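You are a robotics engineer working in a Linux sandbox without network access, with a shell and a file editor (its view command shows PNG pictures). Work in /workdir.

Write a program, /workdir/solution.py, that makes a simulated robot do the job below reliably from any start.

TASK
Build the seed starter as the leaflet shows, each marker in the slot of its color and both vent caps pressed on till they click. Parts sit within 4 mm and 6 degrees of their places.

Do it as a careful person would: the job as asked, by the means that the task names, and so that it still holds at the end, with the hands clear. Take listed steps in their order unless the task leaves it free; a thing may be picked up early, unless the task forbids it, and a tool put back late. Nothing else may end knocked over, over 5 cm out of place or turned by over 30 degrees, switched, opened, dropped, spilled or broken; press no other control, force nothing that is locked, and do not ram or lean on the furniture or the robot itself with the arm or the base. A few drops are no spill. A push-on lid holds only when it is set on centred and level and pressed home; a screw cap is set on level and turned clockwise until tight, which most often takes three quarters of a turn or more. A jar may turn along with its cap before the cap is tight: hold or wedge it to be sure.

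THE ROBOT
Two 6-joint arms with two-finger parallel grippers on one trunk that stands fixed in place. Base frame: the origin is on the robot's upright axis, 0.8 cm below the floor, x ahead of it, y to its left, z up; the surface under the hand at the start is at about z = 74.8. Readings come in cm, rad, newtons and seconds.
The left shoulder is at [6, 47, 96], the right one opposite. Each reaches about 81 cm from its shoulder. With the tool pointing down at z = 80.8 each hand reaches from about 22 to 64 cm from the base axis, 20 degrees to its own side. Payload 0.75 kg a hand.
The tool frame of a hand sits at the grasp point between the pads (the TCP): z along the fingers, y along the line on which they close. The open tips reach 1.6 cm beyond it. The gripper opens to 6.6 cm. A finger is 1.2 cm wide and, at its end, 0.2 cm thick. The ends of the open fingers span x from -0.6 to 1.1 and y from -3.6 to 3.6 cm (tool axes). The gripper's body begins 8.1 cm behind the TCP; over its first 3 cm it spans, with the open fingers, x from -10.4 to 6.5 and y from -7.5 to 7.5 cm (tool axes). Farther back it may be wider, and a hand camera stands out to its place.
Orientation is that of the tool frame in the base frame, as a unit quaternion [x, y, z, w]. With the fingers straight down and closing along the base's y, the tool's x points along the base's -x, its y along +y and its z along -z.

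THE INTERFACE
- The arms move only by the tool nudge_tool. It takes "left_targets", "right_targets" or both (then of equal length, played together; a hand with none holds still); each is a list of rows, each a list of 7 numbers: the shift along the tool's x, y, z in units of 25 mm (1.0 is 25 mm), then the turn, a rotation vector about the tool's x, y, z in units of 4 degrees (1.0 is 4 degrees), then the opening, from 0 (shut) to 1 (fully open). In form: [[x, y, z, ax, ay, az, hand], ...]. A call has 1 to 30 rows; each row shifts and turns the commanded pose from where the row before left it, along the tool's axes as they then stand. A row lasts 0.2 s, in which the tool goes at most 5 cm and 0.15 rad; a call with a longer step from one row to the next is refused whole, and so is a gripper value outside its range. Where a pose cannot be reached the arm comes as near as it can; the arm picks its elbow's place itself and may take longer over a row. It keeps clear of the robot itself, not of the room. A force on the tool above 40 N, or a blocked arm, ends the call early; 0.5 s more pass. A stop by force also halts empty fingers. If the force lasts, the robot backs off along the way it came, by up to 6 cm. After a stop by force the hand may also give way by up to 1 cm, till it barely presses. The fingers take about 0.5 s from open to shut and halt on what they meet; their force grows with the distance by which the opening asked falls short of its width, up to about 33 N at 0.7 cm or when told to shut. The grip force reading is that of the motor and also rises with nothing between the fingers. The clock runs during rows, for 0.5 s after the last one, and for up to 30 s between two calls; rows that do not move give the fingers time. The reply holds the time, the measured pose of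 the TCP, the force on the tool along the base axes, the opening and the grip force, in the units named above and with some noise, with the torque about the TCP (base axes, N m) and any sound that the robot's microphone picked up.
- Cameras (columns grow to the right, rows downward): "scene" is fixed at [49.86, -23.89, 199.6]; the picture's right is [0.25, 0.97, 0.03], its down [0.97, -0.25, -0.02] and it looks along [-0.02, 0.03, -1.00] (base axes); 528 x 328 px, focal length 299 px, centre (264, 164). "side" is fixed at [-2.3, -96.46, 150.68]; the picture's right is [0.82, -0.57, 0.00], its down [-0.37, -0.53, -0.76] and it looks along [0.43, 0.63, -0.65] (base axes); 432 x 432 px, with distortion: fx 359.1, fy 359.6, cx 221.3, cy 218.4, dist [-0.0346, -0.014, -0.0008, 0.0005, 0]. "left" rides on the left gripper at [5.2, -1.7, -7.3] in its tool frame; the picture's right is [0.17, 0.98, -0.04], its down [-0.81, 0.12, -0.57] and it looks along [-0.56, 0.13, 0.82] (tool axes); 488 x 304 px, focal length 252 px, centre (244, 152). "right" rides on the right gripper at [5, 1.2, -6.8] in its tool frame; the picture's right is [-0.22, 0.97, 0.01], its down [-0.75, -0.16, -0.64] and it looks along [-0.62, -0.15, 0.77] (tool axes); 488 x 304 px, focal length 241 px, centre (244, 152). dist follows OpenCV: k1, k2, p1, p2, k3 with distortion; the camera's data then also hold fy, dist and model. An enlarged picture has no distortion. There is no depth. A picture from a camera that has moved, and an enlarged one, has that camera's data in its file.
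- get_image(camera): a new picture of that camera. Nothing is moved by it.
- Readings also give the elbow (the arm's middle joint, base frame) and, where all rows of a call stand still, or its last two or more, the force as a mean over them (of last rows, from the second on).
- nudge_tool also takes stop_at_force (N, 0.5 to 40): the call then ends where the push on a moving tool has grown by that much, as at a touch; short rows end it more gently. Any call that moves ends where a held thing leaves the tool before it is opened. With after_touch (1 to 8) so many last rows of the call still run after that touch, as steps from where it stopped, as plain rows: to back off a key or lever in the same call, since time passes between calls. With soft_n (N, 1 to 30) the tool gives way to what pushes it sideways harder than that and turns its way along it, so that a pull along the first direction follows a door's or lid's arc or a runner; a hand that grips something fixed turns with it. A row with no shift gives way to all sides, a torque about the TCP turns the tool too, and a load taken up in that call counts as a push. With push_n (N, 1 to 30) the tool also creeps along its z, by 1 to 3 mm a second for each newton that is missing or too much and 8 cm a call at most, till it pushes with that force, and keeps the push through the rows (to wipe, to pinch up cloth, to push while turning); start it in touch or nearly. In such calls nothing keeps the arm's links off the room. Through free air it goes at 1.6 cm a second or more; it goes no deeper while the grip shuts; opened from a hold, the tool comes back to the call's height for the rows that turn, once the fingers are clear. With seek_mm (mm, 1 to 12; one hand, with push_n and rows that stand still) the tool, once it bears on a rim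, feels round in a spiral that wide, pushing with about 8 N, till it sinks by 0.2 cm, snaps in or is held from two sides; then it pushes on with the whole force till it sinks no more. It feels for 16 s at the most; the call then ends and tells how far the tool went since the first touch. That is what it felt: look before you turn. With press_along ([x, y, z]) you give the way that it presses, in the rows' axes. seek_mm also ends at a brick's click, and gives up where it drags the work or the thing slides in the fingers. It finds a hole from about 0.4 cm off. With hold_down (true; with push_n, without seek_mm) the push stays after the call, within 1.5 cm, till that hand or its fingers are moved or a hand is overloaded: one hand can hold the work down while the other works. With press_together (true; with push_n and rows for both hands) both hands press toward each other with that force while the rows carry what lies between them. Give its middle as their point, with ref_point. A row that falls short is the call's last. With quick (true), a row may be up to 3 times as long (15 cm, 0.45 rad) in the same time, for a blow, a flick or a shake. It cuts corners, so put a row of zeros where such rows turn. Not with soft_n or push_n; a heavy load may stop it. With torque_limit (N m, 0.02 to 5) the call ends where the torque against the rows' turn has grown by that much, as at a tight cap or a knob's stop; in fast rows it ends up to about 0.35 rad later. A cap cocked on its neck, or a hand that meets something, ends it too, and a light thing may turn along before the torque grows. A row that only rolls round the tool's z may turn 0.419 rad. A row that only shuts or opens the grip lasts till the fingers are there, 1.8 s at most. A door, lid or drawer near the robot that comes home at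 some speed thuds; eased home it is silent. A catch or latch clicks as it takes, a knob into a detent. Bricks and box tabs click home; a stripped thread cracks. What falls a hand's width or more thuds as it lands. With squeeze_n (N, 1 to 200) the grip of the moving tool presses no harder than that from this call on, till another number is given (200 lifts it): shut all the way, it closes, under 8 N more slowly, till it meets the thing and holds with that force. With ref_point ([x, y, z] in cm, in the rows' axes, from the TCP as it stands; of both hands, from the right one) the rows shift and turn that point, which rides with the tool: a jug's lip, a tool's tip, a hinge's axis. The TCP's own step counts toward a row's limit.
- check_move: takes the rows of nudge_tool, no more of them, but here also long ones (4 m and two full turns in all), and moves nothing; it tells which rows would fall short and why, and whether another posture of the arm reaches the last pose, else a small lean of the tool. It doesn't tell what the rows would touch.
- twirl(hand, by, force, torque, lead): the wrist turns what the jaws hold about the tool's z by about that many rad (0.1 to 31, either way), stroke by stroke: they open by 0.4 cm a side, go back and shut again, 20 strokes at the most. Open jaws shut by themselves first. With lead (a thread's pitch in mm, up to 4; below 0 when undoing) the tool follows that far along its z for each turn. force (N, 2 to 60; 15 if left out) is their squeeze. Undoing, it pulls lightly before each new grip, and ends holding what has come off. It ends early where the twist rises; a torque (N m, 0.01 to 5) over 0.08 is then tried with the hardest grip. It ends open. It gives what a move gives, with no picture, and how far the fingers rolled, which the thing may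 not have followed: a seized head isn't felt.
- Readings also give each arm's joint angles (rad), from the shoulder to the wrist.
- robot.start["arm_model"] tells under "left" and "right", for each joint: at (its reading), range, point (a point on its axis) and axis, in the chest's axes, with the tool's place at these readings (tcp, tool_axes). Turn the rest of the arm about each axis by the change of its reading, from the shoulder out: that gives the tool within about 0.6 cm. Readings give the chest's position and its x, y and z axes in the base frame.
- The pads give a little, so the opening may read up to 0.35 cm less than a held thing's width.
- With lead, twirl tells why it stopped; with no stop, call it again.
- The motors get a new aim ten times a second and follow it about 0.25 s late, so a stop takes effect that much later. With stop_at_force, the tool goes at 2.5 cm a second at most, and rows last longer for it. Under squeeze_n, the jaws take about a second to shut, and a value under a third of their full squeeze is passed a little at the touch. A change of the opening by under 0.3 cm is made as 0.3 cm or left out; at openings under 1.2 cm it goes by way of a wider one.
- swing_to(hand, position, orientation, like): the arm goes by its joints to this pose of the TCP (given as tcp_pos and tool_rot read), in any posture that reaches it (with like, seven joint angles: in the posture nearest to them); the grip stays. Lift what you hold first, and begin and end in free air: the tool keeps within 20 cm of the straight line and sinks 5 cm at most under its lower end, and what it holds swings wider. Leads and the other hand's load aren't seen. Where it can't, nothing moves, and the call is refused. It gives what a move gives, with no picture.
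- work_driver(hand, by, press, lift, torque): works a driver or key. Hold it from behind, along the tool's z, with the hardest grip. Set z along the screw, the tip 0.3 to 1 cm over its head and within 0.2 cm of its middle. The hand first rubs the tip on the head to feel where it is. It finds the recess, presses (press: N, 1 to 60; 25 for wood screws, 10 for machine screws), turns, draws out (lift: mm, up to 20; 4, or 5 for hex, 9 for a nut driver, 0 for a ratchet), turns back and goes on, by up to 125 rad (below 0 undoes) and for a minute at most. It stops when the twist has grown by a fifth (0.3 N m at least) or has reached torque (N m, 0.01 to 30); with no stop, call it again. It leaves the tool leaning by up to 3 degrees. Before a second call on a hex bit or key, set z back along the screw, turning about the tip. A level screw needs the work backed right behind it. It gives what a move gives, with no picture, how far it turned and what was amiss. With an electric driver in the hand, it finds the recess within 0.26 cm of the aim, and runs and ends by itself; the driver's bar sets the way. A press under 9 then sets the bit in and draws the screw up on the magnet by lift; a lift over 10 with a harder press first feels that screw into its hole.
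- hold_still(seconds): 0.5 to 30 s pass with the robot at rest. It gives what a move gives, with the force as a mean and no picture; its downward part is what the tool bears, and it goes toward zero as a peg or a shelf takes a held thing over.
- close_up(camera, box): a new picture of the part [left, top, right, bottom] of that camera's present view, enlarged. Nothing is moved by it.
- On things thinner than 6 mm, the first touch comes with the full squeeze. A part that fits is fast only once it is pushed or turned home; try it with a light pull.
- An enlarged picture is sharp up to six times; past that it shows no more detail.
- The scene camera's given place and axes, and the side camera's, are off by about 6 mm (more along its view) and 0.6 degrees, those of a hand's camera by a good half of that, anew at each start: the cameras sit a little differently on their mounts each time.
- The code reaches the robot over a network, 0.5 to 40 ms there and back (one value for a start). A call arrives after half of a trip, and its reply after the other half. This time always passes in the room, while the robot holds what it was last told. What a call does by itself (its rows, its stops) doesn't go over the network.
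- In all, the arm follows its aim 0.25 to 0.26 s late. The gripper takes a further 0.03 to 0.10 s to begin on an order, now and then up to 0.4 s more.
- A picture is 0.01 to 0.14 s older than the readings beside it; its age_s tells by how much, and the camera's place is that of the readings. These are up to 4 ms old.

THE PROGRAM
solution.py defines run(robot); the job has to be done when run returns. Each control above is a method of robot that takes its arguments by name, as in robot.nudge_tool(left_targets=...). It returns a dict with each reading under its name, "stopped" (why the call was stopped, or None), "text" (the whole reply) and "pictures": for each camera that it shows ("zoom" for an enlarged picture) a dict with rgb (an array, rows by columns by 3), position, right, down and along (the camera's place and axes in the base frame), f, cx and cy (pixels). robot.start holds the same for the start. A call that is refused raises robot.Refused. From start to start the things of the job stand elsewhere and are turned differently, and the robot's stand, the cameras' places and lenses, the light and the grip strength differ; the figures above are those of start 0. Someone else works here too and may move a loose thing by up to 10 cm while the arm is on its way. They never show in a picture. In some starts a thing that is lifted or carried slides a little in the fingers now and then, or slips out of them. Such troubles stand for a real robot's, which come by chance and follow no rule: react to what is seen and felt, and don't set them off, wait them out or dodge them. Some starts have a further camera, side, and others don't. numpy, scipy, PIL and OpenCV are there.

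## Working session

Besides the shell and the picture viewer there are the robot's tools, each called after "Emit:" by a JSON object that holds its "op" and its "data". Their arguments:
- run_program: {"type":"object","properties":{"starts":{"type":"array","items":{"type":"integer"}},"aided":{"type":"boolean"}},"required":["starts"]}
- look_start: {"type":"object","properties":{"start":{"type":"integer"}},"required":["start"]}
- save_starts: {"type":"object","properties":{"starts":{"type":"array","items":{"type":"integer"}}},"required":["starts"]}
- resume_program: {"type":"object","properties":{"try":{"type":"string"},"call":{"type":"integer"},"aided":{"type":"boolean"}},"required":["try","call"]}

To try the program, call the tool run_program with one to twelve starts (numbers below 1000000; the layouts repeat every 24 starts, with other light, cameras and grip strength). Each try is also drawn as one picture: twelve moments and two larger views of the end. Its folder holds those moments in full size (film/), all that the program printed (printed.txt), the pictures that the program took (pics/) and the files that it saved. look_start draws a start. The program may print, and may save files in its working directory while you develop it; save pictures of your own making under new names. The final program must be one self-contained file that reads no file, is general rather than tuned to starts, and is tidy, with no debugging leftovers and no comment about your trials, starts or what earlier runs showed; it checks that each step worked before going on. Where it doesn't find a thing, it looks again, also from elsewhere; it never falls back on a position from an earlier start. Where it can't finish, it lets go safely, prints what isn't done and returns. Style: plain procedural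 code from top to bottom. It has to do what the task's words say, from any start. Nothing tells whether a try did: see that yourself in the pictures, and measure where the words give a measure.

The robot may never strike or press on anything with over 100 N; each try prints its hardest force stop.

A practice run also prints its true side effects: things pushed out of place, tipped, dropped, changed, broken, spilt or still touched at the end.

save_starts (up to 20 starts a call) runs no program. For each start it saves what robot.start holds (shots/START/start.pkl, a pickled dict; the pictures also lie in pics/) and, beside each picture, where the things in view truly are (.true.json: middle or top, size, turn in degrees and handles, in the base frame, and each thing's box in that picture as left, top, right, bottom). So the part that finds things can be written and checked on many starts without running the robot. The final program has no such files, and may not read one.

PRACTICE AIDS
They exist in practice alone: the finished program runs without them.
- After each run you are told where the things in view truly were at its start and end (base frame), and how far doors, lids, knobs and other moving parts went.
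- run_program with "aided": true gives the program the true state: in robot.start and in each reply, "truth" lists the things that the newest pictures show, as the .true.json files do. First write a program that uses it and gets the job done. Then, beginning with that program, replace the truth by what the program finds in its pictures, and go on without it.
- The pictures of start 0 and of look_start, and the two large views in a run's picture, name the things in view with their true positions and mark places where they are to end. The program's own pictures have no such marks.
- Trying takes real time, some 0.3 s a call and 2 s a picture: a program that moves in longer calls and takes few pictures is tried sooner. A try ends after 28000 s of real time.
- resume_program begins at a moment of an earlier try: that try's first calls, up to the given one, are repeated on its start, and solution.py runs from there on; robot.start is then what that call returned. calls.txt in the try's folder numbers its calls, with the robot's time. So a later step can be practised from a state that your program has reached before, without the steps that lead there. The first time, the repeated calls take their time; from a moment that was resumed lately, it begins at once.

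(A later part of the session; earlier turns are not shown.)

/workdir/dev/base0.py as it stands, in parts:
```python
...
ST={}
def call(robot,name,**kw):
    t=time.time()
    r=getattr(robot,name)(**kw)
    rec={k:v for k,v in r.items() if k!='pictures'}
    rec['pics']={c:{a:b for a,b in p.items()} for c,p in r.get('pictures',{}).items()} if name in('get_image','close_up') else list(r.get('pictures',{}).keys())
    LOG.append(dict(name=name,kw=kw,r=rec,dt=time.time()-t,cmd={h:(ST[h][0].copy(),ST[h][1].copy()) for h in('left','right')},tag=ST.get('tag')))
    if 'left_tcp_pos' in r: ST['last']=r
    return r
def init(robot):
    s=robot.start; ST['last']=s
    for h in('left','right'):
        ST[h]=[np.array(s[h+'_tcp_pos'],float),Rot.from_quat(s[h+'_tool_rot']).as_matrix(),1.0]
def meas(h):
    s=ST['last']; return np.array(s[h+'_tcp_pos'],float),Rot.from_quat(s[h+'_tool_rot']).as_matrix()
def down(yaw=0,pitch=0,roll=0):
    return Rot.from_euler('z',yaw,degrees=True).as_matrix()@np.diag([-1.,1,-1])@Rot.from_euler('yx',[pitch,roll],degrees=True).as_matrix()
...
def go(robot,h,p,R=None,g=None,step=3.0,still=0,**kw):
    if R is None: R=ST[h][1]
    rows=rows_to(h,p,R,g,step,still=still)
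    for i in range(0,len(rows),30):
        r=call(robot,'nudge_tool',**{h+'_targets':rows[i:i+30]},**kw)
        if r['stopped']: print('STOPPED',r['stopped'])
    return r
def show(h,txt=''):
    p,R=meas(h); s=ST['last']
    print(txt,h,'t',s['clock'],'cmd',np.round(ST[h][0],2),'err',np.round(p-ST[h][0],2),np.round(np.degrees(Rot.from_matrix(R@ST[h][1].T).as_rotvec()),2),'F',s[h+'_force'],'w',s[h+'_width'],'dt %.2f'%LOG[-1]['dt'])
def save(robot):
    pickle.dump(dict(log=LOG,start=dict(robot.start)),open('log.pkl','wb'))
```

```bash
cd /workdir; d=$(ls -d runs/* | tail -1); ls $d $d/pics; cat $d/printed.txt | cut -c1-400; head -5 $d/calls.txt
```

```text
runs/004_start0:
calls.txt
film
film.png
log.pkl
pics
printed.txt
solution.py

runs/004_start0/pics:
000_left.json
000_left.png
000_right.json
000_right.png
000_scene.json
000_scene.png
000_side.json
000_side.png
004_right.json
004_right.png
zero right t 0.8 cmd [ 37.47 -26.46 106.06] err [0.06 0.03 0.01] [ 0.12 -0.23  0.  ] F [3.2, 2.0, 2.2] w 6.6 dt 0.48
zero right t 1.5 cmd [ 37.47 -26.46 106.06] err [0.06 0.03 0.01] [ 0.12 -0.23  0.  ] F [3.5, 1.9, 2.0] w 6.6 dt 0.45
zero right t 2.2 cmd [ 37.47 -26.46 106.06] err [0.06 0.03 0.01] [ 0.12 -0.23  0.  ] F [2.5, 1.5, 1.6] w 6.6 dt 0.43
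clock: 2.2
left_tcp_pos: [34.83, 5.0, 99.95]
left_tool_rot: [0.003, 1.0, 0.011, -0.01]
left_force: [-4.3, 6.6, -3.3]
left_mean force: [-5.0, 7.03, -3.12]
left_ft_torque: [-0.04, -0.12, 0.02]
left_width: 6.6
left_finger_force: 0.0
left_joint angles: [0.969, 0.59, 0.0, 0.906, 0.003, 1.677, 0.962]
left_elbow: [18.28, 29.2, 117.61]
right_tcp_pos: [37.53, -26.43, 106.07]
right_tool_rot: [-0.002, 1.0, -0.005, -0.007]
right_force: [2.5, 1.5, 1.6]
right_mean force: [3.02, 1.83, 1.84]
right_ft_torque: [-0.04, 0.06, -0.02]
right_width: 6.6
right_finger_force: 0.0
right_joint angles: [0.578, 0.068, 0.0, 1.485, 0.0, 1.606, 0.574]
right_elbow: [12.71, -42.63, 125.51]
right joints allow a turn about the tool's z of: [2.443, -3.491]
chest position: [-0.0, -0.0, 96.01]
chest axes: [[1.0, 0.0, 0.0], [0.0, 1.0, 0.0], [0.0, 0.0, 1.0]]
dict_keys([])
taken 0.3622453212738037
go right t 4.2 cmd [ 48. -18.  90.] err [ 0.   -0.22  0.12] [-0.23  0.11  0.23] F [-6.7, -5.3, 0.4] w 6.6 dt 1.16
zero right t 4.9 cmd [ 48. -18.  90.] err [ 0.11 -0.14  0.05] [-0.11  0.    0.23] F [-7.0, -5.4, 0.2] w 6.6 dt 0.45
zero right t 5.7 cmd [ 48. -18.  90.] err [ 0.11 -0.14  0.05] [-0.11  0.    0.23] F [-7.5, -5.8, -0.6] w 6.6 dt 0.45
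ax0 1 right t 6.4 cmd [ 48.2 -18.   90. ] err [ 0.01 -0.06  0.12] [-0.11 -0.11  0.23] F [-6.9, -4.3, 0.2] w 6.6 dt 0.60
ax0 1 right t 7.1 cmd [ 48.4 -18.   90. ] err [-0.04  0.05  0.06] [-0.11  0.    0.23] F [-8.0, -5.0, -1.1] w 6.6 dt 0.48
ax0 1 right t 7.9 cmd [ 48.6 -18.   90. ] err [-0.16  0.1   0.08] [-0.11  0.    0.23] F [-7.5, -5.3, 0.1] w 6.6 dt 0.45
ax0 1 right t 8.6 cmd [ 48.8 -18.   90. ] err [-0.25  0.13  0.15] [-0.11  0.    0.23] F [-7.6, -5.3, -1.4] w 6.6 dt 0.47
ax0 1 right t 9.3 cmd [ 49. -18.  90.] err [-0.21  0.25  0.11] [-0.11 -0.11  0.23] F [-8.6, -5.1, -0.8] w 6.6 dt 0.45
ax0 -1 right t 10.1 cmd [ 48.8 -18.   90. ] err [0.03 0.27 0.11] [ 0.   -0.23  0.23] F [1.5, 1.0, 1.3] w 6.6 dt 0.47
ax0 -1 right t 10.8 cmd [ 48.6 -18.   90. ] err [ 0.1   0.16 -0.13] [-0.11  0.    0.23] F [4.6, 3.7, 0.7] w 6.6 dt 0.45
ax0 -1 right t 11.6 cmd [ 48.4 -18.   90. ] err [ 0.08  0.02 -0.58] [-0.34  0.34  0.23] F [6.9, 4.7, 0.1] w 6.6 dt 0.57
ax0 -1 right t 12.3 cmd [ 48.2 -18.   90. ] err [ 0.21 -0.06 -0.79] [-0.46  0.57  0.23] F [8.7, 5.4, -1.1] w 6.6 dt 0.42
ax0 -1 right t 13.0 cmd [ 48. -18.  90.] err [ 0.24 -0.16 -0.83] [-0.46  0.57  0.23] F [9.4, 6.5, 0.2] w 6.6 dt 0.44
ax0 -1 right t 13.8 cmd [ 47.8 -18.   90. ] err [ 0.17 -0.17 -0.88] [-0.57  0.69  0.23] F [9.5, 6.1, -0.4] w 6.6 dt 0.44
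ax0 -1 right t 14.5 cmd [ 47.6 -18.   90. ] err [ 0.16 -0.24 -0.85] [-0.57  0.57  0.23] F [8.8, 5.3, -0.6] w 6.6 dt 0.43
ax0 -1 right t 15.2 cmd [ 47.4 -18.   90. ] err [ 0.18 -0.14 -0.91] [-0.57  0.57  0.23] F [9.4, 5.6, -0.5] w 6.6 dt 0.45
ax0 -1 right t 16.0 cmd [ 47.2 -18.   90. ] err [ 0.23 -0.15 -0.79] [-0.57  0.57  0.23] F [9.6, 5.3, -0.9] w 6.6 dt 0.47
ax0 -1 right t 16.7 cmd [ 47. -18.  90.] err [ 0.25 -0.14 -0.82] [-0.57  0.57  0.23] F [8.6, 5.4, -0.8] w 6.6 dt 0.59
ax0 1 right t 17.4 cmd [ 47.2 -18.   90. ] err [ 0.05 -0.14 -0.82] [-0.57  0.57  0.23] F [3.0, 1.9, -2.5] w 6.6 dt 0.51
ax0 1 right t 18.2 cmd [ 47.4 -18.   90. ] err [-0.17 -0.16 -0.78] [-0.57  0.69  0.23] F [-2.0, -1.1, -2.2] w 6.6 dt 0.52
ax0 1 right t 18.9 cmd [ 47.6 -18.   90. ] err [-0.15 -0.02 -0.44] [-0.34  0.34  0.23] F [-4.5, -2.8, -1.4] w 6.6 dt 0.47
ax0 1 right t 19.6 cmd [ 47.8 -18.   90. ] err [-0.24  0.07 -0.21] [-0.34  0.23  0.23] F [-5.7, -2.6, -0.8] w 6.6 dt 0.50
ax0 1 right t 20.4 cmd [ 48. -18.  90.] err [-0.22  0.22  0.06] [-0.11 -0.11  0.23] F [-7.2, -4.3, -0.4] w 6.6 dt 0.53
ax1 1 right t 21.1 cmd [ 48.  -17.8  90. ] err [-0.14  0.04  0.02] [-0.11 -0.11  0.23] F [-7.6, -5.6, -0.9] w 6.6 dt 0.48
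ax1 1 right t 21.9 cmd [ 48.  -17.6  90. ] err [-0.09 -0.12  0.04] [-0.11 -0.11  0.23] F [-7.3, -5.1, -0.6] w 6.6 dt 0.61
ax1 1 right t 22.6 cmd [ 48.  -17.4  90. ] err [ 0.06 -0.22  0.02] [-0.11 -0.11  0.23] F [-7.3, -5.8, -1.2] w 6.6 dt 0.47
ax1 1 right t 23.3 cmd [ 48.  -17.2  90. ] err [ 0.09 -0.27 -0.04] [-0.11  0.    0.23] F [-6.8, -5.3, -0.2] w 6.6 dt 0.49
ax1 1 right t 24.1 cmd [ 48. -17.  90.] err [ 0.07 -0.33  0.01] [-0.11  0.    0.23] F [-7.1, -6.0, -0.9] w 6.6 dt 0.45
ax1 -1 right t 24.8 cmd [ 48.  -17.2  90. ] err [ 0.06 -0.13  0.01] [-0.11  0.    0.23] F [-3.6, -1.8, 0.3] w 6.6 dt 0.45
ax1 -1 right t 25.5 cmd [ 48.  -17.4  90. ] err [ 0.08  0.07 -0.03] [-0.11 -0.11  0.23] F [3.2, 3.1, 1.3] w 6.6 dt 0.44
ax1 -1 right t 26.3 cmd [ 48.  -17.6  90. ] err [ 0.01  0.25 -0.22] [-0.11  0.    0.23] F [4.2, 3.5, 0.9] w 6.6 dt 0.45
ax1 -1 right t 27.0 cmd [ 48.  -17.8  90. ] err [-0.06  0.23 -0.47] [-0.34  0.23  0.23] F [5.2, 5.0, 0.8] w 6.6 dt 0.58
ax1 -1 right t 27.7 cmd [ 48. -18.  90.] err [-0.13  0.28 -0.65] [-0.46  0.34  0.23] F [6.9, 5.1, 0.0] w 6.6 dt 0.44
ax1 -1 right t 28.5 cmd [ 48.  -18.2  90. ] err [-0.11  0.25 -0.81] [-0.57  0.57  0.23] F [7.9, 5.9, -1.2] w 6.6 dt 0.45
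ax1 -1 right t 29.2 cmd [ 48.  -18.4  90. ] err [-0.11  0.26 -0.92] [-0.57  0.57  0.23] F [8.8, 5.3, -1.6] w 6.6 dt 0.46
ax1 -1 right t 29.9 cmd [ 48.  -18.6  90. ] err [-0.15  0.28 -0.88] [-0.57  0.57  0.23] F [8.4, 6.4, -1.7] w 6.6 dt 0.46
ax1 -1 right t 30.7 cmd [ 48.  -18.8  90. ] err [-0.04  0.25 -0.91] [-0.57  0.57  0.11] F [9.6, 6.1, -1.0] w 6.6 dt 0.51
ax1 -1 right t 31.4 cmd [ 48. -19.  90.] err [-0.07  0.32 -0.93] [-0.57  0.57  0.23] F [7.8, 6.1, -1.9] w 6.6 dt 0.50
ax1 1 right t 32.2 cmd [ 48.  -18.8  90. ] err [-0.08  0.1  -0.9 ] [-0.57  0.57  0.23] F [7.2, 5.2, -0.9] w 6.6 dt 0.63
ax1 1 right t 32.9 cmd [ 48.  -18.6  90. ] err [-0.16 -0.11 -0.89] [-0.69  0.8   0.23] F [-1.0, 0.0, -2.2] w 6.6 dt 0.50
ax1 1 right t 33.6 cmd [ 48.  -18.4  90. ] err [-0.06 -0.27 -0.72] [-0.57  0.69  0.23] F [-2.0, -2.4, -2.5] w 6.6 dt 0.50
ax1 1 right t 34.4 cmd [ 48.  -18.2  90. ] err [-0.06 -0.37 -0.63] [-0.46  0.57  0.23] F [-3.1, -2.9, -3.1] w 6.6 dt 0.50
ax1 1 right t 35.1 cmd [ 48. -18.  90.] err [ 0.01 -0.28 -0.31] [-0.34  0.34  0.23] F [-4.8, -4.5, -0.5] w 6.6 dt 0.53
ax2 1 right t 35.8 cmd [ 48.  -18.   90.2] err [ 0.03 -0.27 -0.38] [-0.46  0.34  0.23] F [-4.1, -3.9, -1.8] w 6.6 dt 0.48
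ax2 1 right t 36.6 cmd [ 48.  -18.   90.4] err [-0.02 -0.25 -0.46] [-0.34  0.46  0.23] F [-4.5, -4.4, -2.5] w 6.6 dt 0.48
ax2 1 right t 37.3 cmd [ 48.  -18.   90.6] err [ 0.   -0.29 -0.54] [-0.46  0.57  0.23] F [-3.4, -3.0, -2.7] w 6.6 dt 0.64
ax2 1 right t 38.0 cmd [ 48.  -18.   90.8] err [-0.03 -0.31 -0.73] [-0.57  0.57  0.23] F [-3.2, -3.6, -2.6] w 6.6 dt 0.49
ax2 1 right t 38.8 cmd [ 48. -18.  91.] err [-0.02 -0.28 -0.73] [-0.57  0.57  0.23] F [-3.1, -2.1, -1.9] w 6.6 dt 0.47
ax2 -1 right t 39.5 cmd [ 48.  -18.   90.8] err [ 0.03 -0.25 -0.53] [-0.46  0.57  0.23] F [-0.2, -0.4, -1.2] w 6.6 dt 0.50
ax2 -1 right t 40.3 cmd [ 48.  -18.   90.6] err [ 0.16 -0.18 -0.34] [-0.34  0.23  0.23] F [2.4, 1.6, -0.8] w 6.6 dt 0.49
ax2 -1 right t 41.0 cmd [ 48.  -18.   90.4] err [ 0.2  -0.13 -0.16] [-0.23  0.11  0.23] F [3.4, 1.5, 1.1] w 6.6 dt 0.49
ax2 -1 right t 41.7 cmd [ 48.  -18.   90.2] err [ 0.23 -0.1  -0.06] [ 0.   -0.11  0.23] F [5.1, 2.1, 1.9] w 6.6 dt 0.52
ax2 -1 right t 42.5 cmd [ 48. -18.  90.] err [ 0.27 -0.1   0.08] [ 0.   -0.23  0.23] F [1.9, 1.7, 1.5] w 6.6 dt 0.63
ax2 -1 right t 43.2 cmd [ 48.  -18.   89.8] err [ 0.31 -0.06  0.24] [ 0.11 -0.46  0.23] F [1.0, 1.1, 1.2] w 6.6 dt 0.49
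ax2 -1 right t 43.9 cmd [ 48.  -18.   89.6] err [ 0.33 -0.01  0.38] [ 0.23 -0.57  0.23] F [2.2, 0.7, 1.4] w 6.6 dt 0.45
ax2 -1 right t 44.7 cmd [ 48.  -18.   89.4] err [ 0.29 -0.03  0.42] [ 0.23 -0.57  0.23] F [0.7, 0.5, 2.7] w 6.6 dt 0.45
ax2 -1 right t 45.4 cmd [ 48.  -18.   89.2] err [ 0.3  -0.03  0.52] [ 0.34 -0.57  0.23] F [1.6, 0.4, 1.9] w 6.6 dt 0.49
ax2 -1 right t 46.1 cmd [ 48. -18.  89.] err [0.36 0.02 0.48] [ 0.34 -0.57  0.23] F [1.4, -0.1, 1.6] w 6.6 dt 0.50
ax2 1 right t 46.9 cmd [ 48.  -18.   89.2] err [0.34 0.   0.27] [ 0.23 -0.57  0.23] F [1.0, 0.3, 0.8] w 6.6 dt 0.47
ax2 1 right t 47.6 cmd [ 48.  -18.   89.4] err [ 0.25 -0.06  0.1 ] [ 0.11 -0.34  0.23] F [-1.1, -1.8, 0.7] w 6.6 dt 0.67
ax2 1 right t 48.4 cmd [ 48.  -18.   89.6] err [ 0.18 -0.08 -0.11] [-0.11 -0.11  0.23] F [2.3, 0.4, -0.6] w 6.6 dt 0.48
ax2 1 right t 49.1 cmd [ 48.  -18.   89.8] err [ 0.09 -0.15 -0.32] [-0.23  0.11  0.23] F [0.5, 0.5, -0.8] w 6.6 dt 0.47
ax2 1 right t 49.8 cmd [ 48. -18.  90.] err [ 0.05 -0.2  -0.52] [-0.34  0.34  0.23] F [0.2, -1.2, -0.8] w 6.6 dt 0.46
{'stopped': None, 'text': 'right hand would fall short: row 1 (row 1: the arm is stretched; short by 41.0 cm and 0.0 rad; no clear posture reaches the last pose from here)', 'right hand would fall short': 'row 1 (row 1: the arm is stretched; short by 41.0 cm and 0.0 rad; no clear posture reaches the last pose from here)', 'pictures': {}}
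clock: 51.4
left_tcp_pos: [34.83, 5.0, 99.95]
left_tool_rot: [0.003, 1.0, 0.011, -0.01]
left_force: [-4.6, 6.3, -2.7]
left_mean force: [-4.64, 6.58, -3.07]
left_ft_torque: [0.01, -0.06, 0.04]
left_width: 6.6
left_finger_force: 0.0
left_joint angles: [0.969, 0.59, 0.0, 0.906, 0.003, 1.677, 0.962]
left_elbow: [18.28, 29.2, 117.61]
right_tcp_pos: [48.05, -18.2, 89.48]
right_tool_rot: [-0.002, 1.0, -0.003, -0.003]
right_force: [0.3, -0.4, -1.3]
right_mean force: [0.32, -0.41, -1.11]
right_ft_torque: [0.07, -0.07, 0.07]
right_width: 6.6
right_finger_force: 0.1
right_joint angles: [0.602, 0.613, 0.0, 1.216, -0.002, 1.321, 0.597]
right_elbow: [24.18, -34.49, 117.12]
chest position: [-0.0, -0.0, 96.01]
chest axes: [[1.0, 0.0, 0.0], [0.0, 1.0, 0.0], [0.0, 0.0, 1.0]]
1 0.8 s nudge_tool
2 1.5 s nudge_tool
3 2.2 s nudge_tool
4 2.2 s get_image
5 4.2 s nudge_tool
```

```bash
cd /workdir; cat > dev/kin0.py <<'EOF'
import numpy as np
from scipy.spatial.transform import Rotation as Rot
J6=[0,1,3,4,5,6]
def rotv(w):
    return Rot.from_rotvec(w).as_matrix()
def model(start,h):
    m=start['arm_model'][h]; c=np.array(start['chest position'])
    ax=np.array(m['axis'])[J6]; ax/=np.linalg.norm(ax,axis=1)[:,None]
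    U,_,Vt=np.linalg.svd(np.array(m['tool_axes']).T)
    return dict(at=np.array(m['at'])[J6],pt=np.array(m['point'])[J6]+c,ax=ax,p=np.array(m['tcp'])+c,R=U@Vt,rng=np.array(m['range'])[J6])
def fk(m,q,jac=False):
    R=np.eye(3);t=np.zeros(3);A=[];P=[]
    for i in range(6):
        A.append(R@m['ax'][i]);P.append(R@m['pt'][i]+t)
        Ri=rotv(m['ax'][i]*(q[i]-m['at'][i]))
        t=t+R@(m['pt'][i]-Ri@m['pt'][i]);R=R@Ri
    p=R@m['p']+t
    if jac:
        A=np.array(A);P=np.array(P)
        return p,R@m['R'],np.vstack([np.cross(A,p-P).T,A.T])
    return p,R@m['R']
def ik(m,p,R,q):
    q=np.array(q,float)
    for _ in range(30):
        pp,RR,J=fk(m,q,True)
        e=np.r_[p-pp,Rot.from_matrix(R@RR.T).as_rotvec()]
        d=np.linalg.solve(J,e); q+=d/max(1,abs(d).max()/0.3)
        if abs(d).max()<1e-7:break
    return q
EOF
python3 - <<'EOF'
import sys;sys.path.insert(0,'/workdir/dev')
from kin0 import *
import pickle
np.set_printoptions(precision=1,suppress=True,linewidth=200)
L=pickle.load(open('/workdir/runs/004_start0/log.pkl','rb'))
m=model(L['start'],'right')
qp=None
for e in L['log']:
    if e['name']!='nudge_tool':continue
    q=np.array(e['r']['right_joint angles'])[J6]
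    qc=ik(m,*e['cmd']['right'],q)
    p,R,J=fk(m,q,True)
    tau=J.T@np.r_[np.array(e['r']['right_force'])/100,e['r']['right_ft_torque']]
    if qp is not None: print('dq',(q-qp)*1000,'cmd-q',(qc-q)*1000,'fk-read',(p-e['r']['right_tcp_pos'])*10,'tau',np.round(tau*10,0))
    qp=q
EOF
```

```text
dq [0. 0. 0. 0. 0. 0.] cmd-q [ 0.4  1.4 -0.6  0.2  3.9 -0.5] fk-read [-0.1 -0.2  0.2] tau [ -1.  -3. -13.   0.  -7.   0.]
dq [0. 0. 0. 0. 0. 0.] cmd-q [ 0.4  1.4 -0.6  0.2  3.9 -0.5] fk-read [-0.1 -0.2  0.2] tau [ -1.  -2. -10.  -0.  -5.   0.]
dq [  22.  534. -270.   -2. -276.   23.] cmd-q [ 4.3  2.7 -2.2  2.5 -5.4  6.3] fk-read [ 0.3 -0.9 -0.5] tau [-2.  4. 23. -1. 18. -1.]
dq [ 0.  4. -7.  0.  0.  0.] cmd-q [ 4.3 -1.3  4.8  2.5 -5.4  6.3] fk-read [ 0.5 -0.7  0.2] tau [-2.  5. 24. -1. 18. -1.]
dq [0. 0. 0. 0. 0. 0.] cmd-q [ 4.3 -1.3  4.8  2.5 -5.4  6.3] fk-read [ 0.5 -0.7  0.2] tau [-2.  9. 28. -1. 19. -1.]
dq [ 0.  3. -5.  0.  2.  0.] cmd-q [ 2.1  1.9 -1.   2.5 -2.7  4.1] fk-read [ 0.2 -1.1 -0.5] tau [ 2.  3. 21.  1. 16. -0.]
dq [  2.   7. -13.   0.   5.   0.] cmd-q [-2.1  1.1  1.   2.5 -3.   1.9] fk-read [-0.2 -0.1  0.3] tau [ 2. 11. 28.  2. 18.  0.]
dq [ 0.  5. -8.  0.  3.  0.] cmd-q [-4.3  2.4 -2.1  2.5 -1.2 -0.3] fk-read [ 0.1  0.1 -0.2] tau [-1.  4. 24.  1. 18.  0.]
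dq [ 0.  2. -7.  0.  4.  0.] cmd-q [-6.5  6.7 -6.3  2.5 -0.3 -2.5] fk-read [-0.2  0.3  0.1] tau [-1. 12. 28.  0. 18.  1.]
dq [ -2.  11. -16.   0.   5.   0.] cmd-q [-6.7  2.1 -1.7  2.4 -0.4 -4.6] fk-read [ 0.1 -0.3 -0.5] tau [ 2. 10. 29.  2. 20.  1.]
dq [ 0.  0.  0.  0. -2.  0.] cmd-q [-4.5 -4.3  9.7  2.5 -3.3 -2.5] fk-read [ 0.  -0.2 -0.5] tau [-1. -7. -8.  1. -3.  1.]
dq [ 0.  0.  9.  0. -3.  0.] cmd-q [ -2.3 -10.6  11.9   2.5  -5.2  -0.3] fk-read [-0.2 -0.1 -0.7] tau [  2.  -7. -17.   1. -11.   0.]
dq [ 0.  0. 15.  0. -7.  0.] cmd-q [ -0.1 -16.9   8.    2.5  -3.    1.9] fk-read [-0.1 -0.2 -0.6] tau [ -0.  -5. -22.   0. -16.  -0.]
dq [ 0.  0.  7.  0. -5.  0.] cmd-q [  2.1 -23.1  12.    2.5  -2.7   4.1] fk-read [-0.2  0.  -0.5] tau [ -2.  -1. -24.  -0. -20.  -0.]
dq [ 0. -7. 13.  0. -6.  0.] cmd-q [  4.3 -22.3   9.8   2.5  -1.4   6.3] fk-read [-0.1 -0.  -0.3] tau [  1.  -8. -31.   0. -22.  -1.]
dq [ 2. -7. 13.  0. -5.  2.] cmd-q [  4.5 -21.4   7.5   2.5  -1.    6.5] fk-read [ 0.3 -0.3  0.1] tau [ -1.  -5. -30.  -1. -22.  -1.]
dq [ 2. -9. 14.  0. -5.  1.] cmd-q [  4.8 -18.4   4.1   2.5  -0.5   7.8] fk-read [-0.1 -0.1  0.3] tau [ -3.  -3. -26.  -1. -20.  -0.]
dq [ 3. -2.  6.  0. -4.  2.] cmd-q [  4.  -22.4   8.6   2.5  -1.    8. ] fk-read [ 0.2 -0.2  0.2] tau [ -3.  -4. -29.  -1. -21.  -1.]
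dq [ 2. -5.  7.  0. -1.  4.] cmd-q [  4.3 -23.4  11.9   2.5  -4.4   6.3] fk-read [-0.  -0.1 -0.5] tau [ -5.  -2. -27.  -2. -21.  -1.]
dq [ 2. -5. 10.  0. -5.  1.] cmd-q [  4.6 -24.3  12.2   2.5  -3.8   7.6] fk-read [ 0.  -0.2 -0.5] tau [ -1.  -2. -26.  -1. -20.  -1.]
dq [0. 0. 0. 0. 0. 0.] cmd-q [  2.3 -18.4   1.9   2.5   0.6   5.3] fk-read [ 0.  -0.2 -0.5] tau [-0. 10. -3.  0. -8. -1.]
dq [ 0.  0. -2.  0.  3.  0.] cmd-q [  0.  -12.4  -6.4   2.5   2.    3. ] fk-read [ 0.2 -0.1 -0.3] tau [ 1. 12. 12.  1.  4. -0.]
dq [  0.   0. -12.   0.   5.   0.] cmd-q [-2.2 -6.4 -4.9  2.5  1.5  0.8] fk-read [-0.1 -0.1 -0.3] tau [ 1.  9. 18.  1. 10.  0.]
dq [ 0.  0. -7.  0.  4.  0.] cmd-q [-4.5 -0.4 -8.5  2.5  2.  -1.5] fk-read [-0.2 -0.3 -0.6] tau [ 5.  7. 19.  3. 12.  1.]
dq [  0.   3. -16.   0.   5.   0.] cmd-q [-6.7  2.7 -3.2  2.5  1.6 -3.7] fk-read [ 0.2 -0.  -0.1] tau [ 2.  7. 24.  2. 16.  1.]
dq [ 0.  2. -3.  0.  2.  0.] cmd-q [-3.5  5.  -7.7  2.5  2.8 -0.5] fk-read [-0.4 -0.   0.1] tau [-2. 10. 28. -0. 18.  1.]
dq [ 0.  2. -5.  0.  3.  0.] cmd-q [ -0.3   7.3 -10.3   2.5   3.1   2.7] fk-read [-0.3 -0.1  0.3] tau [-0.  8. 25.  1. 17.  0.]
dq [  0.   7. -11.   0.   4.  -1.] cmd-q [ 2.9  4.6 -6.9  2.5  2.4  6.9] fk-read [-0.4 -0.   0.2] tau [-3. 11. 28. -1. 18. -0.]
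dq [  2.   7. -10.   0.   5.   3.] cmd-q [ 4.1  2.  -4.7  2.5  0.8  7.1] fk-read [-0.2  0.   0.1] tau [-2.  6. 24. -1. 17. -1.]
dq [ 3.  1. -4.  0.  2.  2.] cmd-q [ 4.2  5.4 -8.5  2.5  2.2  8.3] fk-read [-0.4  0.3  0.2] tau [-3.  9. 27. -1. 18. -1.]
dq [0. 0. 0. 0. 0. 0.] cmd-q [ 1.1  1.  -0.7  2.5 -1.2  5.1] fk-read [-0.3  0.3  0.2] tau [ 4.  1. 10.  1.  8. -0.]
dq [ 0.  0.  2.  0. -4.  0.] cmd-q [-2.1 -3.4  5.1  2.5 -0.6  1.9] fk-read [-0.3  0.4  0. ] tau [  4.  -9. -15.   1.  -8.  -0.]
dq [ 0.  0.  5.  0. -3.  0.] cmd-q [-5.3 -7.7  7.7  2.5 -0.9 -1.3] fk-read [-0.2  0.2  0.5] tau [  2.  -7. -17.   1. -10.   1.]
dq [-3.  0.  9.  0. -4. -2.] cmd-q [ -5.5 -12.    6.3   2.5  -0.2  -2.5] fk-read [0.  0.2 0.4] tau [  5.  -8. -21.   3. -13.   1.]
dq [-2.  0.  7.  0. -3. -2.] cmd-q [ -6.7 -16.3   6.8   2.5  -0.4  -3.7] fk-read [0.2 0.1 0.1] tau [  0.  -5. -23.   1. -17.   1.]
dq [-4.  0.  5.  0. -2. -3.] cmd-q [ -5.9 -20.5   9.2   2.5  -1.6  -3.9] fk-read [0.4 0.1 0.3] tau [  1.   0. -23.   1. -19.   1.]
dq [-3. -3.  9.  0. -4. -4.] cmd-q [ -6.2 -21.7   7.5   2.5  -0.7  -3.2] fk-read [ 0.  -0.1  0.3] tau [ -4.   2. -24.  -1. -20.   1.]
dq [-4. -4.  7.  0. -3. -3.] cmd-q [ -5.5 -21.8   7.7   2.5  -0.8  -3.4] fk-read [ 0.7 -0.6 -0. ] tau [  2.   2. -24.   2. -20.   1.]
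dq [-3. -3.  5.  0. -2. -4.] cmd-q [ -5.7 -22.9   9.9   2.5  -1.8  -2.7] fk-read [-0.2  0.   0.3] tau [ -3.  -2. -28.  -0. -22.   1.]
dq [-2. -2.  5.  0. -3. -1.] cmd-q [ -7.  -25.   11.9   2.5  -1.8  -5. ] fk-read [0.1 0.1 0.1] tau [  2.   3. -22.   2. -19.   1.]
dq [ 0. -2.  2.  0.  0.  0.] cmd-q [ -3.7 -18.9   2.9   2.5   1.2  -1.7] fk-read [-0.1  0.1  0.3] tau [  1.  -1. -21.   1. -17.   1.]
dq [0. 0. 0. 0. 3. 0.] cmd-q [ -0.5 -14.8  -4.3   2.5   1.2   1.6] fk-read [ 0.2 -0.2  0.2] tau [ 2. 11.  8.  2.  1.  0.]
dq [ 0.  0. -7.  0.  4.  0.] cmd-q [  2.8 -10.7  -4.5   2.5   0.3   4.8] fk-read [0.1 0.1 0.5] tau [-4. 14. 15. -1.  5. -0.]
dq [ 2.  0. -3.  0.  1.  0.] cmd-q [ 4.1 -6.5 -8.8  2.5  2.4  8.1] fk-read [0.1 0.3 0.4] tau [-3. 18. 20. -1.  8. -1.]
dq [  3.   0. -11.   0.   4.   5.] cmd-q [ 4.3 -2.3 -5.2  2.5  1.6  6.3] fk-read [ 0.4 -0.1  0.4] tau [-5.  6. 19. -2. 13. -1.]
dq [ 0.  0. -3.  0.  5.  0.] cmd-q [ 4.3 -4.1 -5.8  2.5  2.1  6.3] fk-read [ 0.  -0.3 -0. ] tau [-4. 12. 20. -2. 11. -1.]
dq [ 0.  0. -5.  0.  7.  0.] cmd-q [ 4.3 -6.  -4.5  2.5  0.6  6.3] fk-read [ 0.5 -0.5  0.3] tau [-5. 16. 23. -2. 12. -0.]
dq [ 0.  0. -4.  0.  7.  0.] cmd-q [ 4.3 -7.8 -4.2  2.5 -0.9  6.3] fk-read [ 0.1 -0.3  0.2] tau [-1. 16. 20. -1.  8. -1.]
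dq [0. 0. 0. 0. 2. 0.] cmd-q [ 4.3 -9.5 -8.   2.5  2.6  6.3] fk-read [ 0.  -0.3  0.1] tau [-5. 15. 19. -2.  8. -0.]
dq [ 0.  0. -7.  0.  7.  0.] cmd-q [  4.3 -11.2  -4.9   2.5   1.2   6.3] fk-read [ 0.3 -0.3  0.2] tau [ 1. 11. 15.  0.  7. -1.]
dq [ 0.  0.  0.  0. -4.  0.] cmd-q [ 4.3 -9.5 -1.   2.5 -0.4  6.3] fk-read [ 0.5 -0.2  0.2] tau [-0.  7.  5. -1.  1. -1.]
dq [ 0.  0.  0.  0. -5.  0.] cmd-q [ 4.3 -7.8  2.8  2.5 -0.9  6.3] fk-read [ 0.  -0.3  0.3] tau [ 1.  3. -5.  0. -5. -1.]
dq [ 0.  0.  0.  0. -3.  0.] cmd-q [ 4.3 -6.   6.5  2.5 -3.4  6.3] fk-read [ 0.1 -0.5  0.4] tau [ -3.  -7. -12.  -1.  -6.  -1.]
dq [ 0.  0.  5.  0. -9.  0.] cmd-q [ 4.3 -4.1  5.2  2.5  0.1  6.3] fk-read [ 0.2 -0.5 -0. ] tau [ -5. -12. -19.  -2. -10.  -1.]
dq [ 0.  0.  2.  0. -4.  0.] cmd-q [ 4.3 -2.3  6.8  2.5 -1.4  6.3] fk-read [-0.  -0.4  0. ] tau [  3.  -9. -11.   1.  -5.  -1.]
dq [ 0.  0.  2.  0. -5.  0.] cmd-q [ 4.3 -0.4  8.3  2.5 -1.8  6.3] fk-read [-0.  -0.5 -0.2] tau [ 3. -6. -7.  1. -2. -1.]
dq [ 2.  0.  0.  0. -3.  0.] cmd-q [ 2.3  1.5 11.8  2.5 -4.2  6.3] fk-read [-0.3  0.2  0.4] tau [-3. -8. -9. -1. -4. -1.]
dq [ 0.  0.  7.  0. -7.  0.] cmd-q [ 2.3  3.5  8.3  2.5 -2.6  6.3] fk-read [-0.3  0.1 -0. ] tau [  0. -14. -10.   0.  -1.  -0.]
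dq [ 0.  2.  0.  0. -4.  0.] cmd-q [ 2.3  3.5 11.6  2.5 -4.   6.3] fk-read [ 0.1  0.5 -0. ] tau [ -2. -10.  -9.  -1.  -3.  -1.]
dq [ 0.  4.  1.  0. -5.  0.] cmd-q [ 2.3  1.6 14.   2.5 -4.4  6.3] fk-read [-0.1  0.2  0. ] tau [-4. -8. -7. -1. -1. -1.]
dq [0. 0. 0. 0. 2. 0.] cmd-q [ 2.3 -0.5 10.6  2.5 -1.   6.3] fk-read [-0.2  0.2  0.1] tau [-1. -6. -6. -0. -3. -0.]
dq [0. 0. 0. 0. 5. 0.] cmd-q [ 2.3 -2.5  7.3  2.5 -0.6  6.3] fk-read [-0.2  0.2 -0.2] tau [-4. -3.  2. -1.  3. -1.]
dq [0. 0. 0. 0. 3. 0.] cmd-q [ 2.3 -4.5  3.8  2.5  1.8  6.3] fk-read [ 0.1  0.1 -0.1] tau [-5.  1. -5. -2. -5. -0.]
dq [0. 0. 0. 0. 6. 0.] cmd-q [ 2.3 -6.4  0.3  2.5  1.2  6.3] fk-read [-0.   0.1  0. ] tau [ 1.  3. -0.  1. -2. -0.]
dq [0. 0. 0. 0. 3. 0.] cmd-q [ 2.3 -8.3 -3.2  2.5  3.6  6.3] fk-read [-0.1  0.3  0. ] tau [-5.  4.  3. -2.  0. -0.]
```

```bash
cd /workdir; cat dev/base0.py - > solution.py <<'EOF'
def proj(c,P):
    d=np.array(P,float)-c['position']; z=d@c['along']
    return np.array([c['cx']+c['f']*(d@c['right'])/z,c['cy']+c['f']*(d@c['down'])/z]),z
def zoom(robot,cam,P,k=6):
    c=robot.start['pictures'][cam]; (u,v),_=proj(c,P); H,W=c['rgb'].shape[:2]
    return call(robot,'close_up',camera=cam,box=[u-W/k/2,v-H/k/2,u+W/k/2,v+H/k/2])
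def run(robot):
    init(robot)
    rng=np.random.default_rng(0)
    try:
        T=robot.start['truth']; res=T[0]; c=np.array(res['centre']); z0=res['foot_top_z'][0]
        park={'left':([25,62,108],down(0)),'right':([25,-62,108],down(0))}
        for h in park: go(robot,h,*park[h])
        ST['tag']='fixed'
        call(robot,'get_image',camera='scene')
        for t in T:
            if t['name'] in('water reservoir','pot deck'):
                zoom(robot,'scene',t['centre'],3.5); zoom(robot,'side',t['centre'],4.5)
        for h in ('right','left'):
            ST['tag']='cal'
            sh=np.array([6,47 if h=='left' else -47]); az=np.degrees(np.arctan2(*(c[:2]-sh)[::-1]))
            go(robot,h,[c[0],c[1],z0+28],down(az))
            poses=[(0,0,20,0,0),(0,0,15,0,0),(0,0,10,0,0),(0,0,7,0,0),(0,0,10,0,0),(0,0,15,0,0),(4,0,15,0,0),(0,0,15,0,0),(-4,0,15,0,0),(0,0,15,0,0),(0,4,15,0,0),(0,0,15,0,0),(0,-4,15,0,0),(0,0,15,0,0),
               (0,0,15,30,0),(0,0,15,60,0),(0,0,15,90,0),(0,0,15,130,0),(0,0,15,90,0),(0,0,15,30,0),(0,0,15,0,0),(0,0,15,-30,0),(0,0,15,-60,0),(0,0,15,-90,0),(0,0,15,-130,0),(0,0,15,-60,0),(0,0,15,0,0),(0,0,15,0,15),(0,0,15,0,30),(0,0,15,0,15),(0,0,15,0,0),(0,0,15,0,-15),(0,0,15,0,0)]
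            for a,b,z,yaw,pitch in poses:
                R=down(az+yaw,pitch)
                d=R@np.array([-np.sin(.36),0,np.cos(.36)])
                p=np.array([c[0],c[1],z0])-d*((z+7)/-d[2])-R@np.array([5,0,-7])+down(az)@np.array([-a,b,0]); p[2]=z0+z
                if z<10: p[:2]=c[:2]
                go(robot,h,p,R,still=1); show(h)
                call(robot,'get_image',camera=h)
            ST['tag']='finger'
            go(robot,h,np.array([c[0],c[1],z0+5])+down(az)@[3,0,0],down(az),still=1)
            for g in (1,.5,.2,0,1):
                go(robot,h,ST[h][0],g=g,still=4); show(h)
                call(robot,'get_image',camera=h)
                call(robot,'close_up',camera=h,box=[122,50,366,202])
                zoom(robot,'side',meas(h)[0],6)
            go(robot,h,[c[0],c[1],z0+28],down(az))
            go(robot,h,*park[h])
    finally:
        save(robot)
EOF
cp solution.py dev/exp_cal.py
```

```text
(no output)
```

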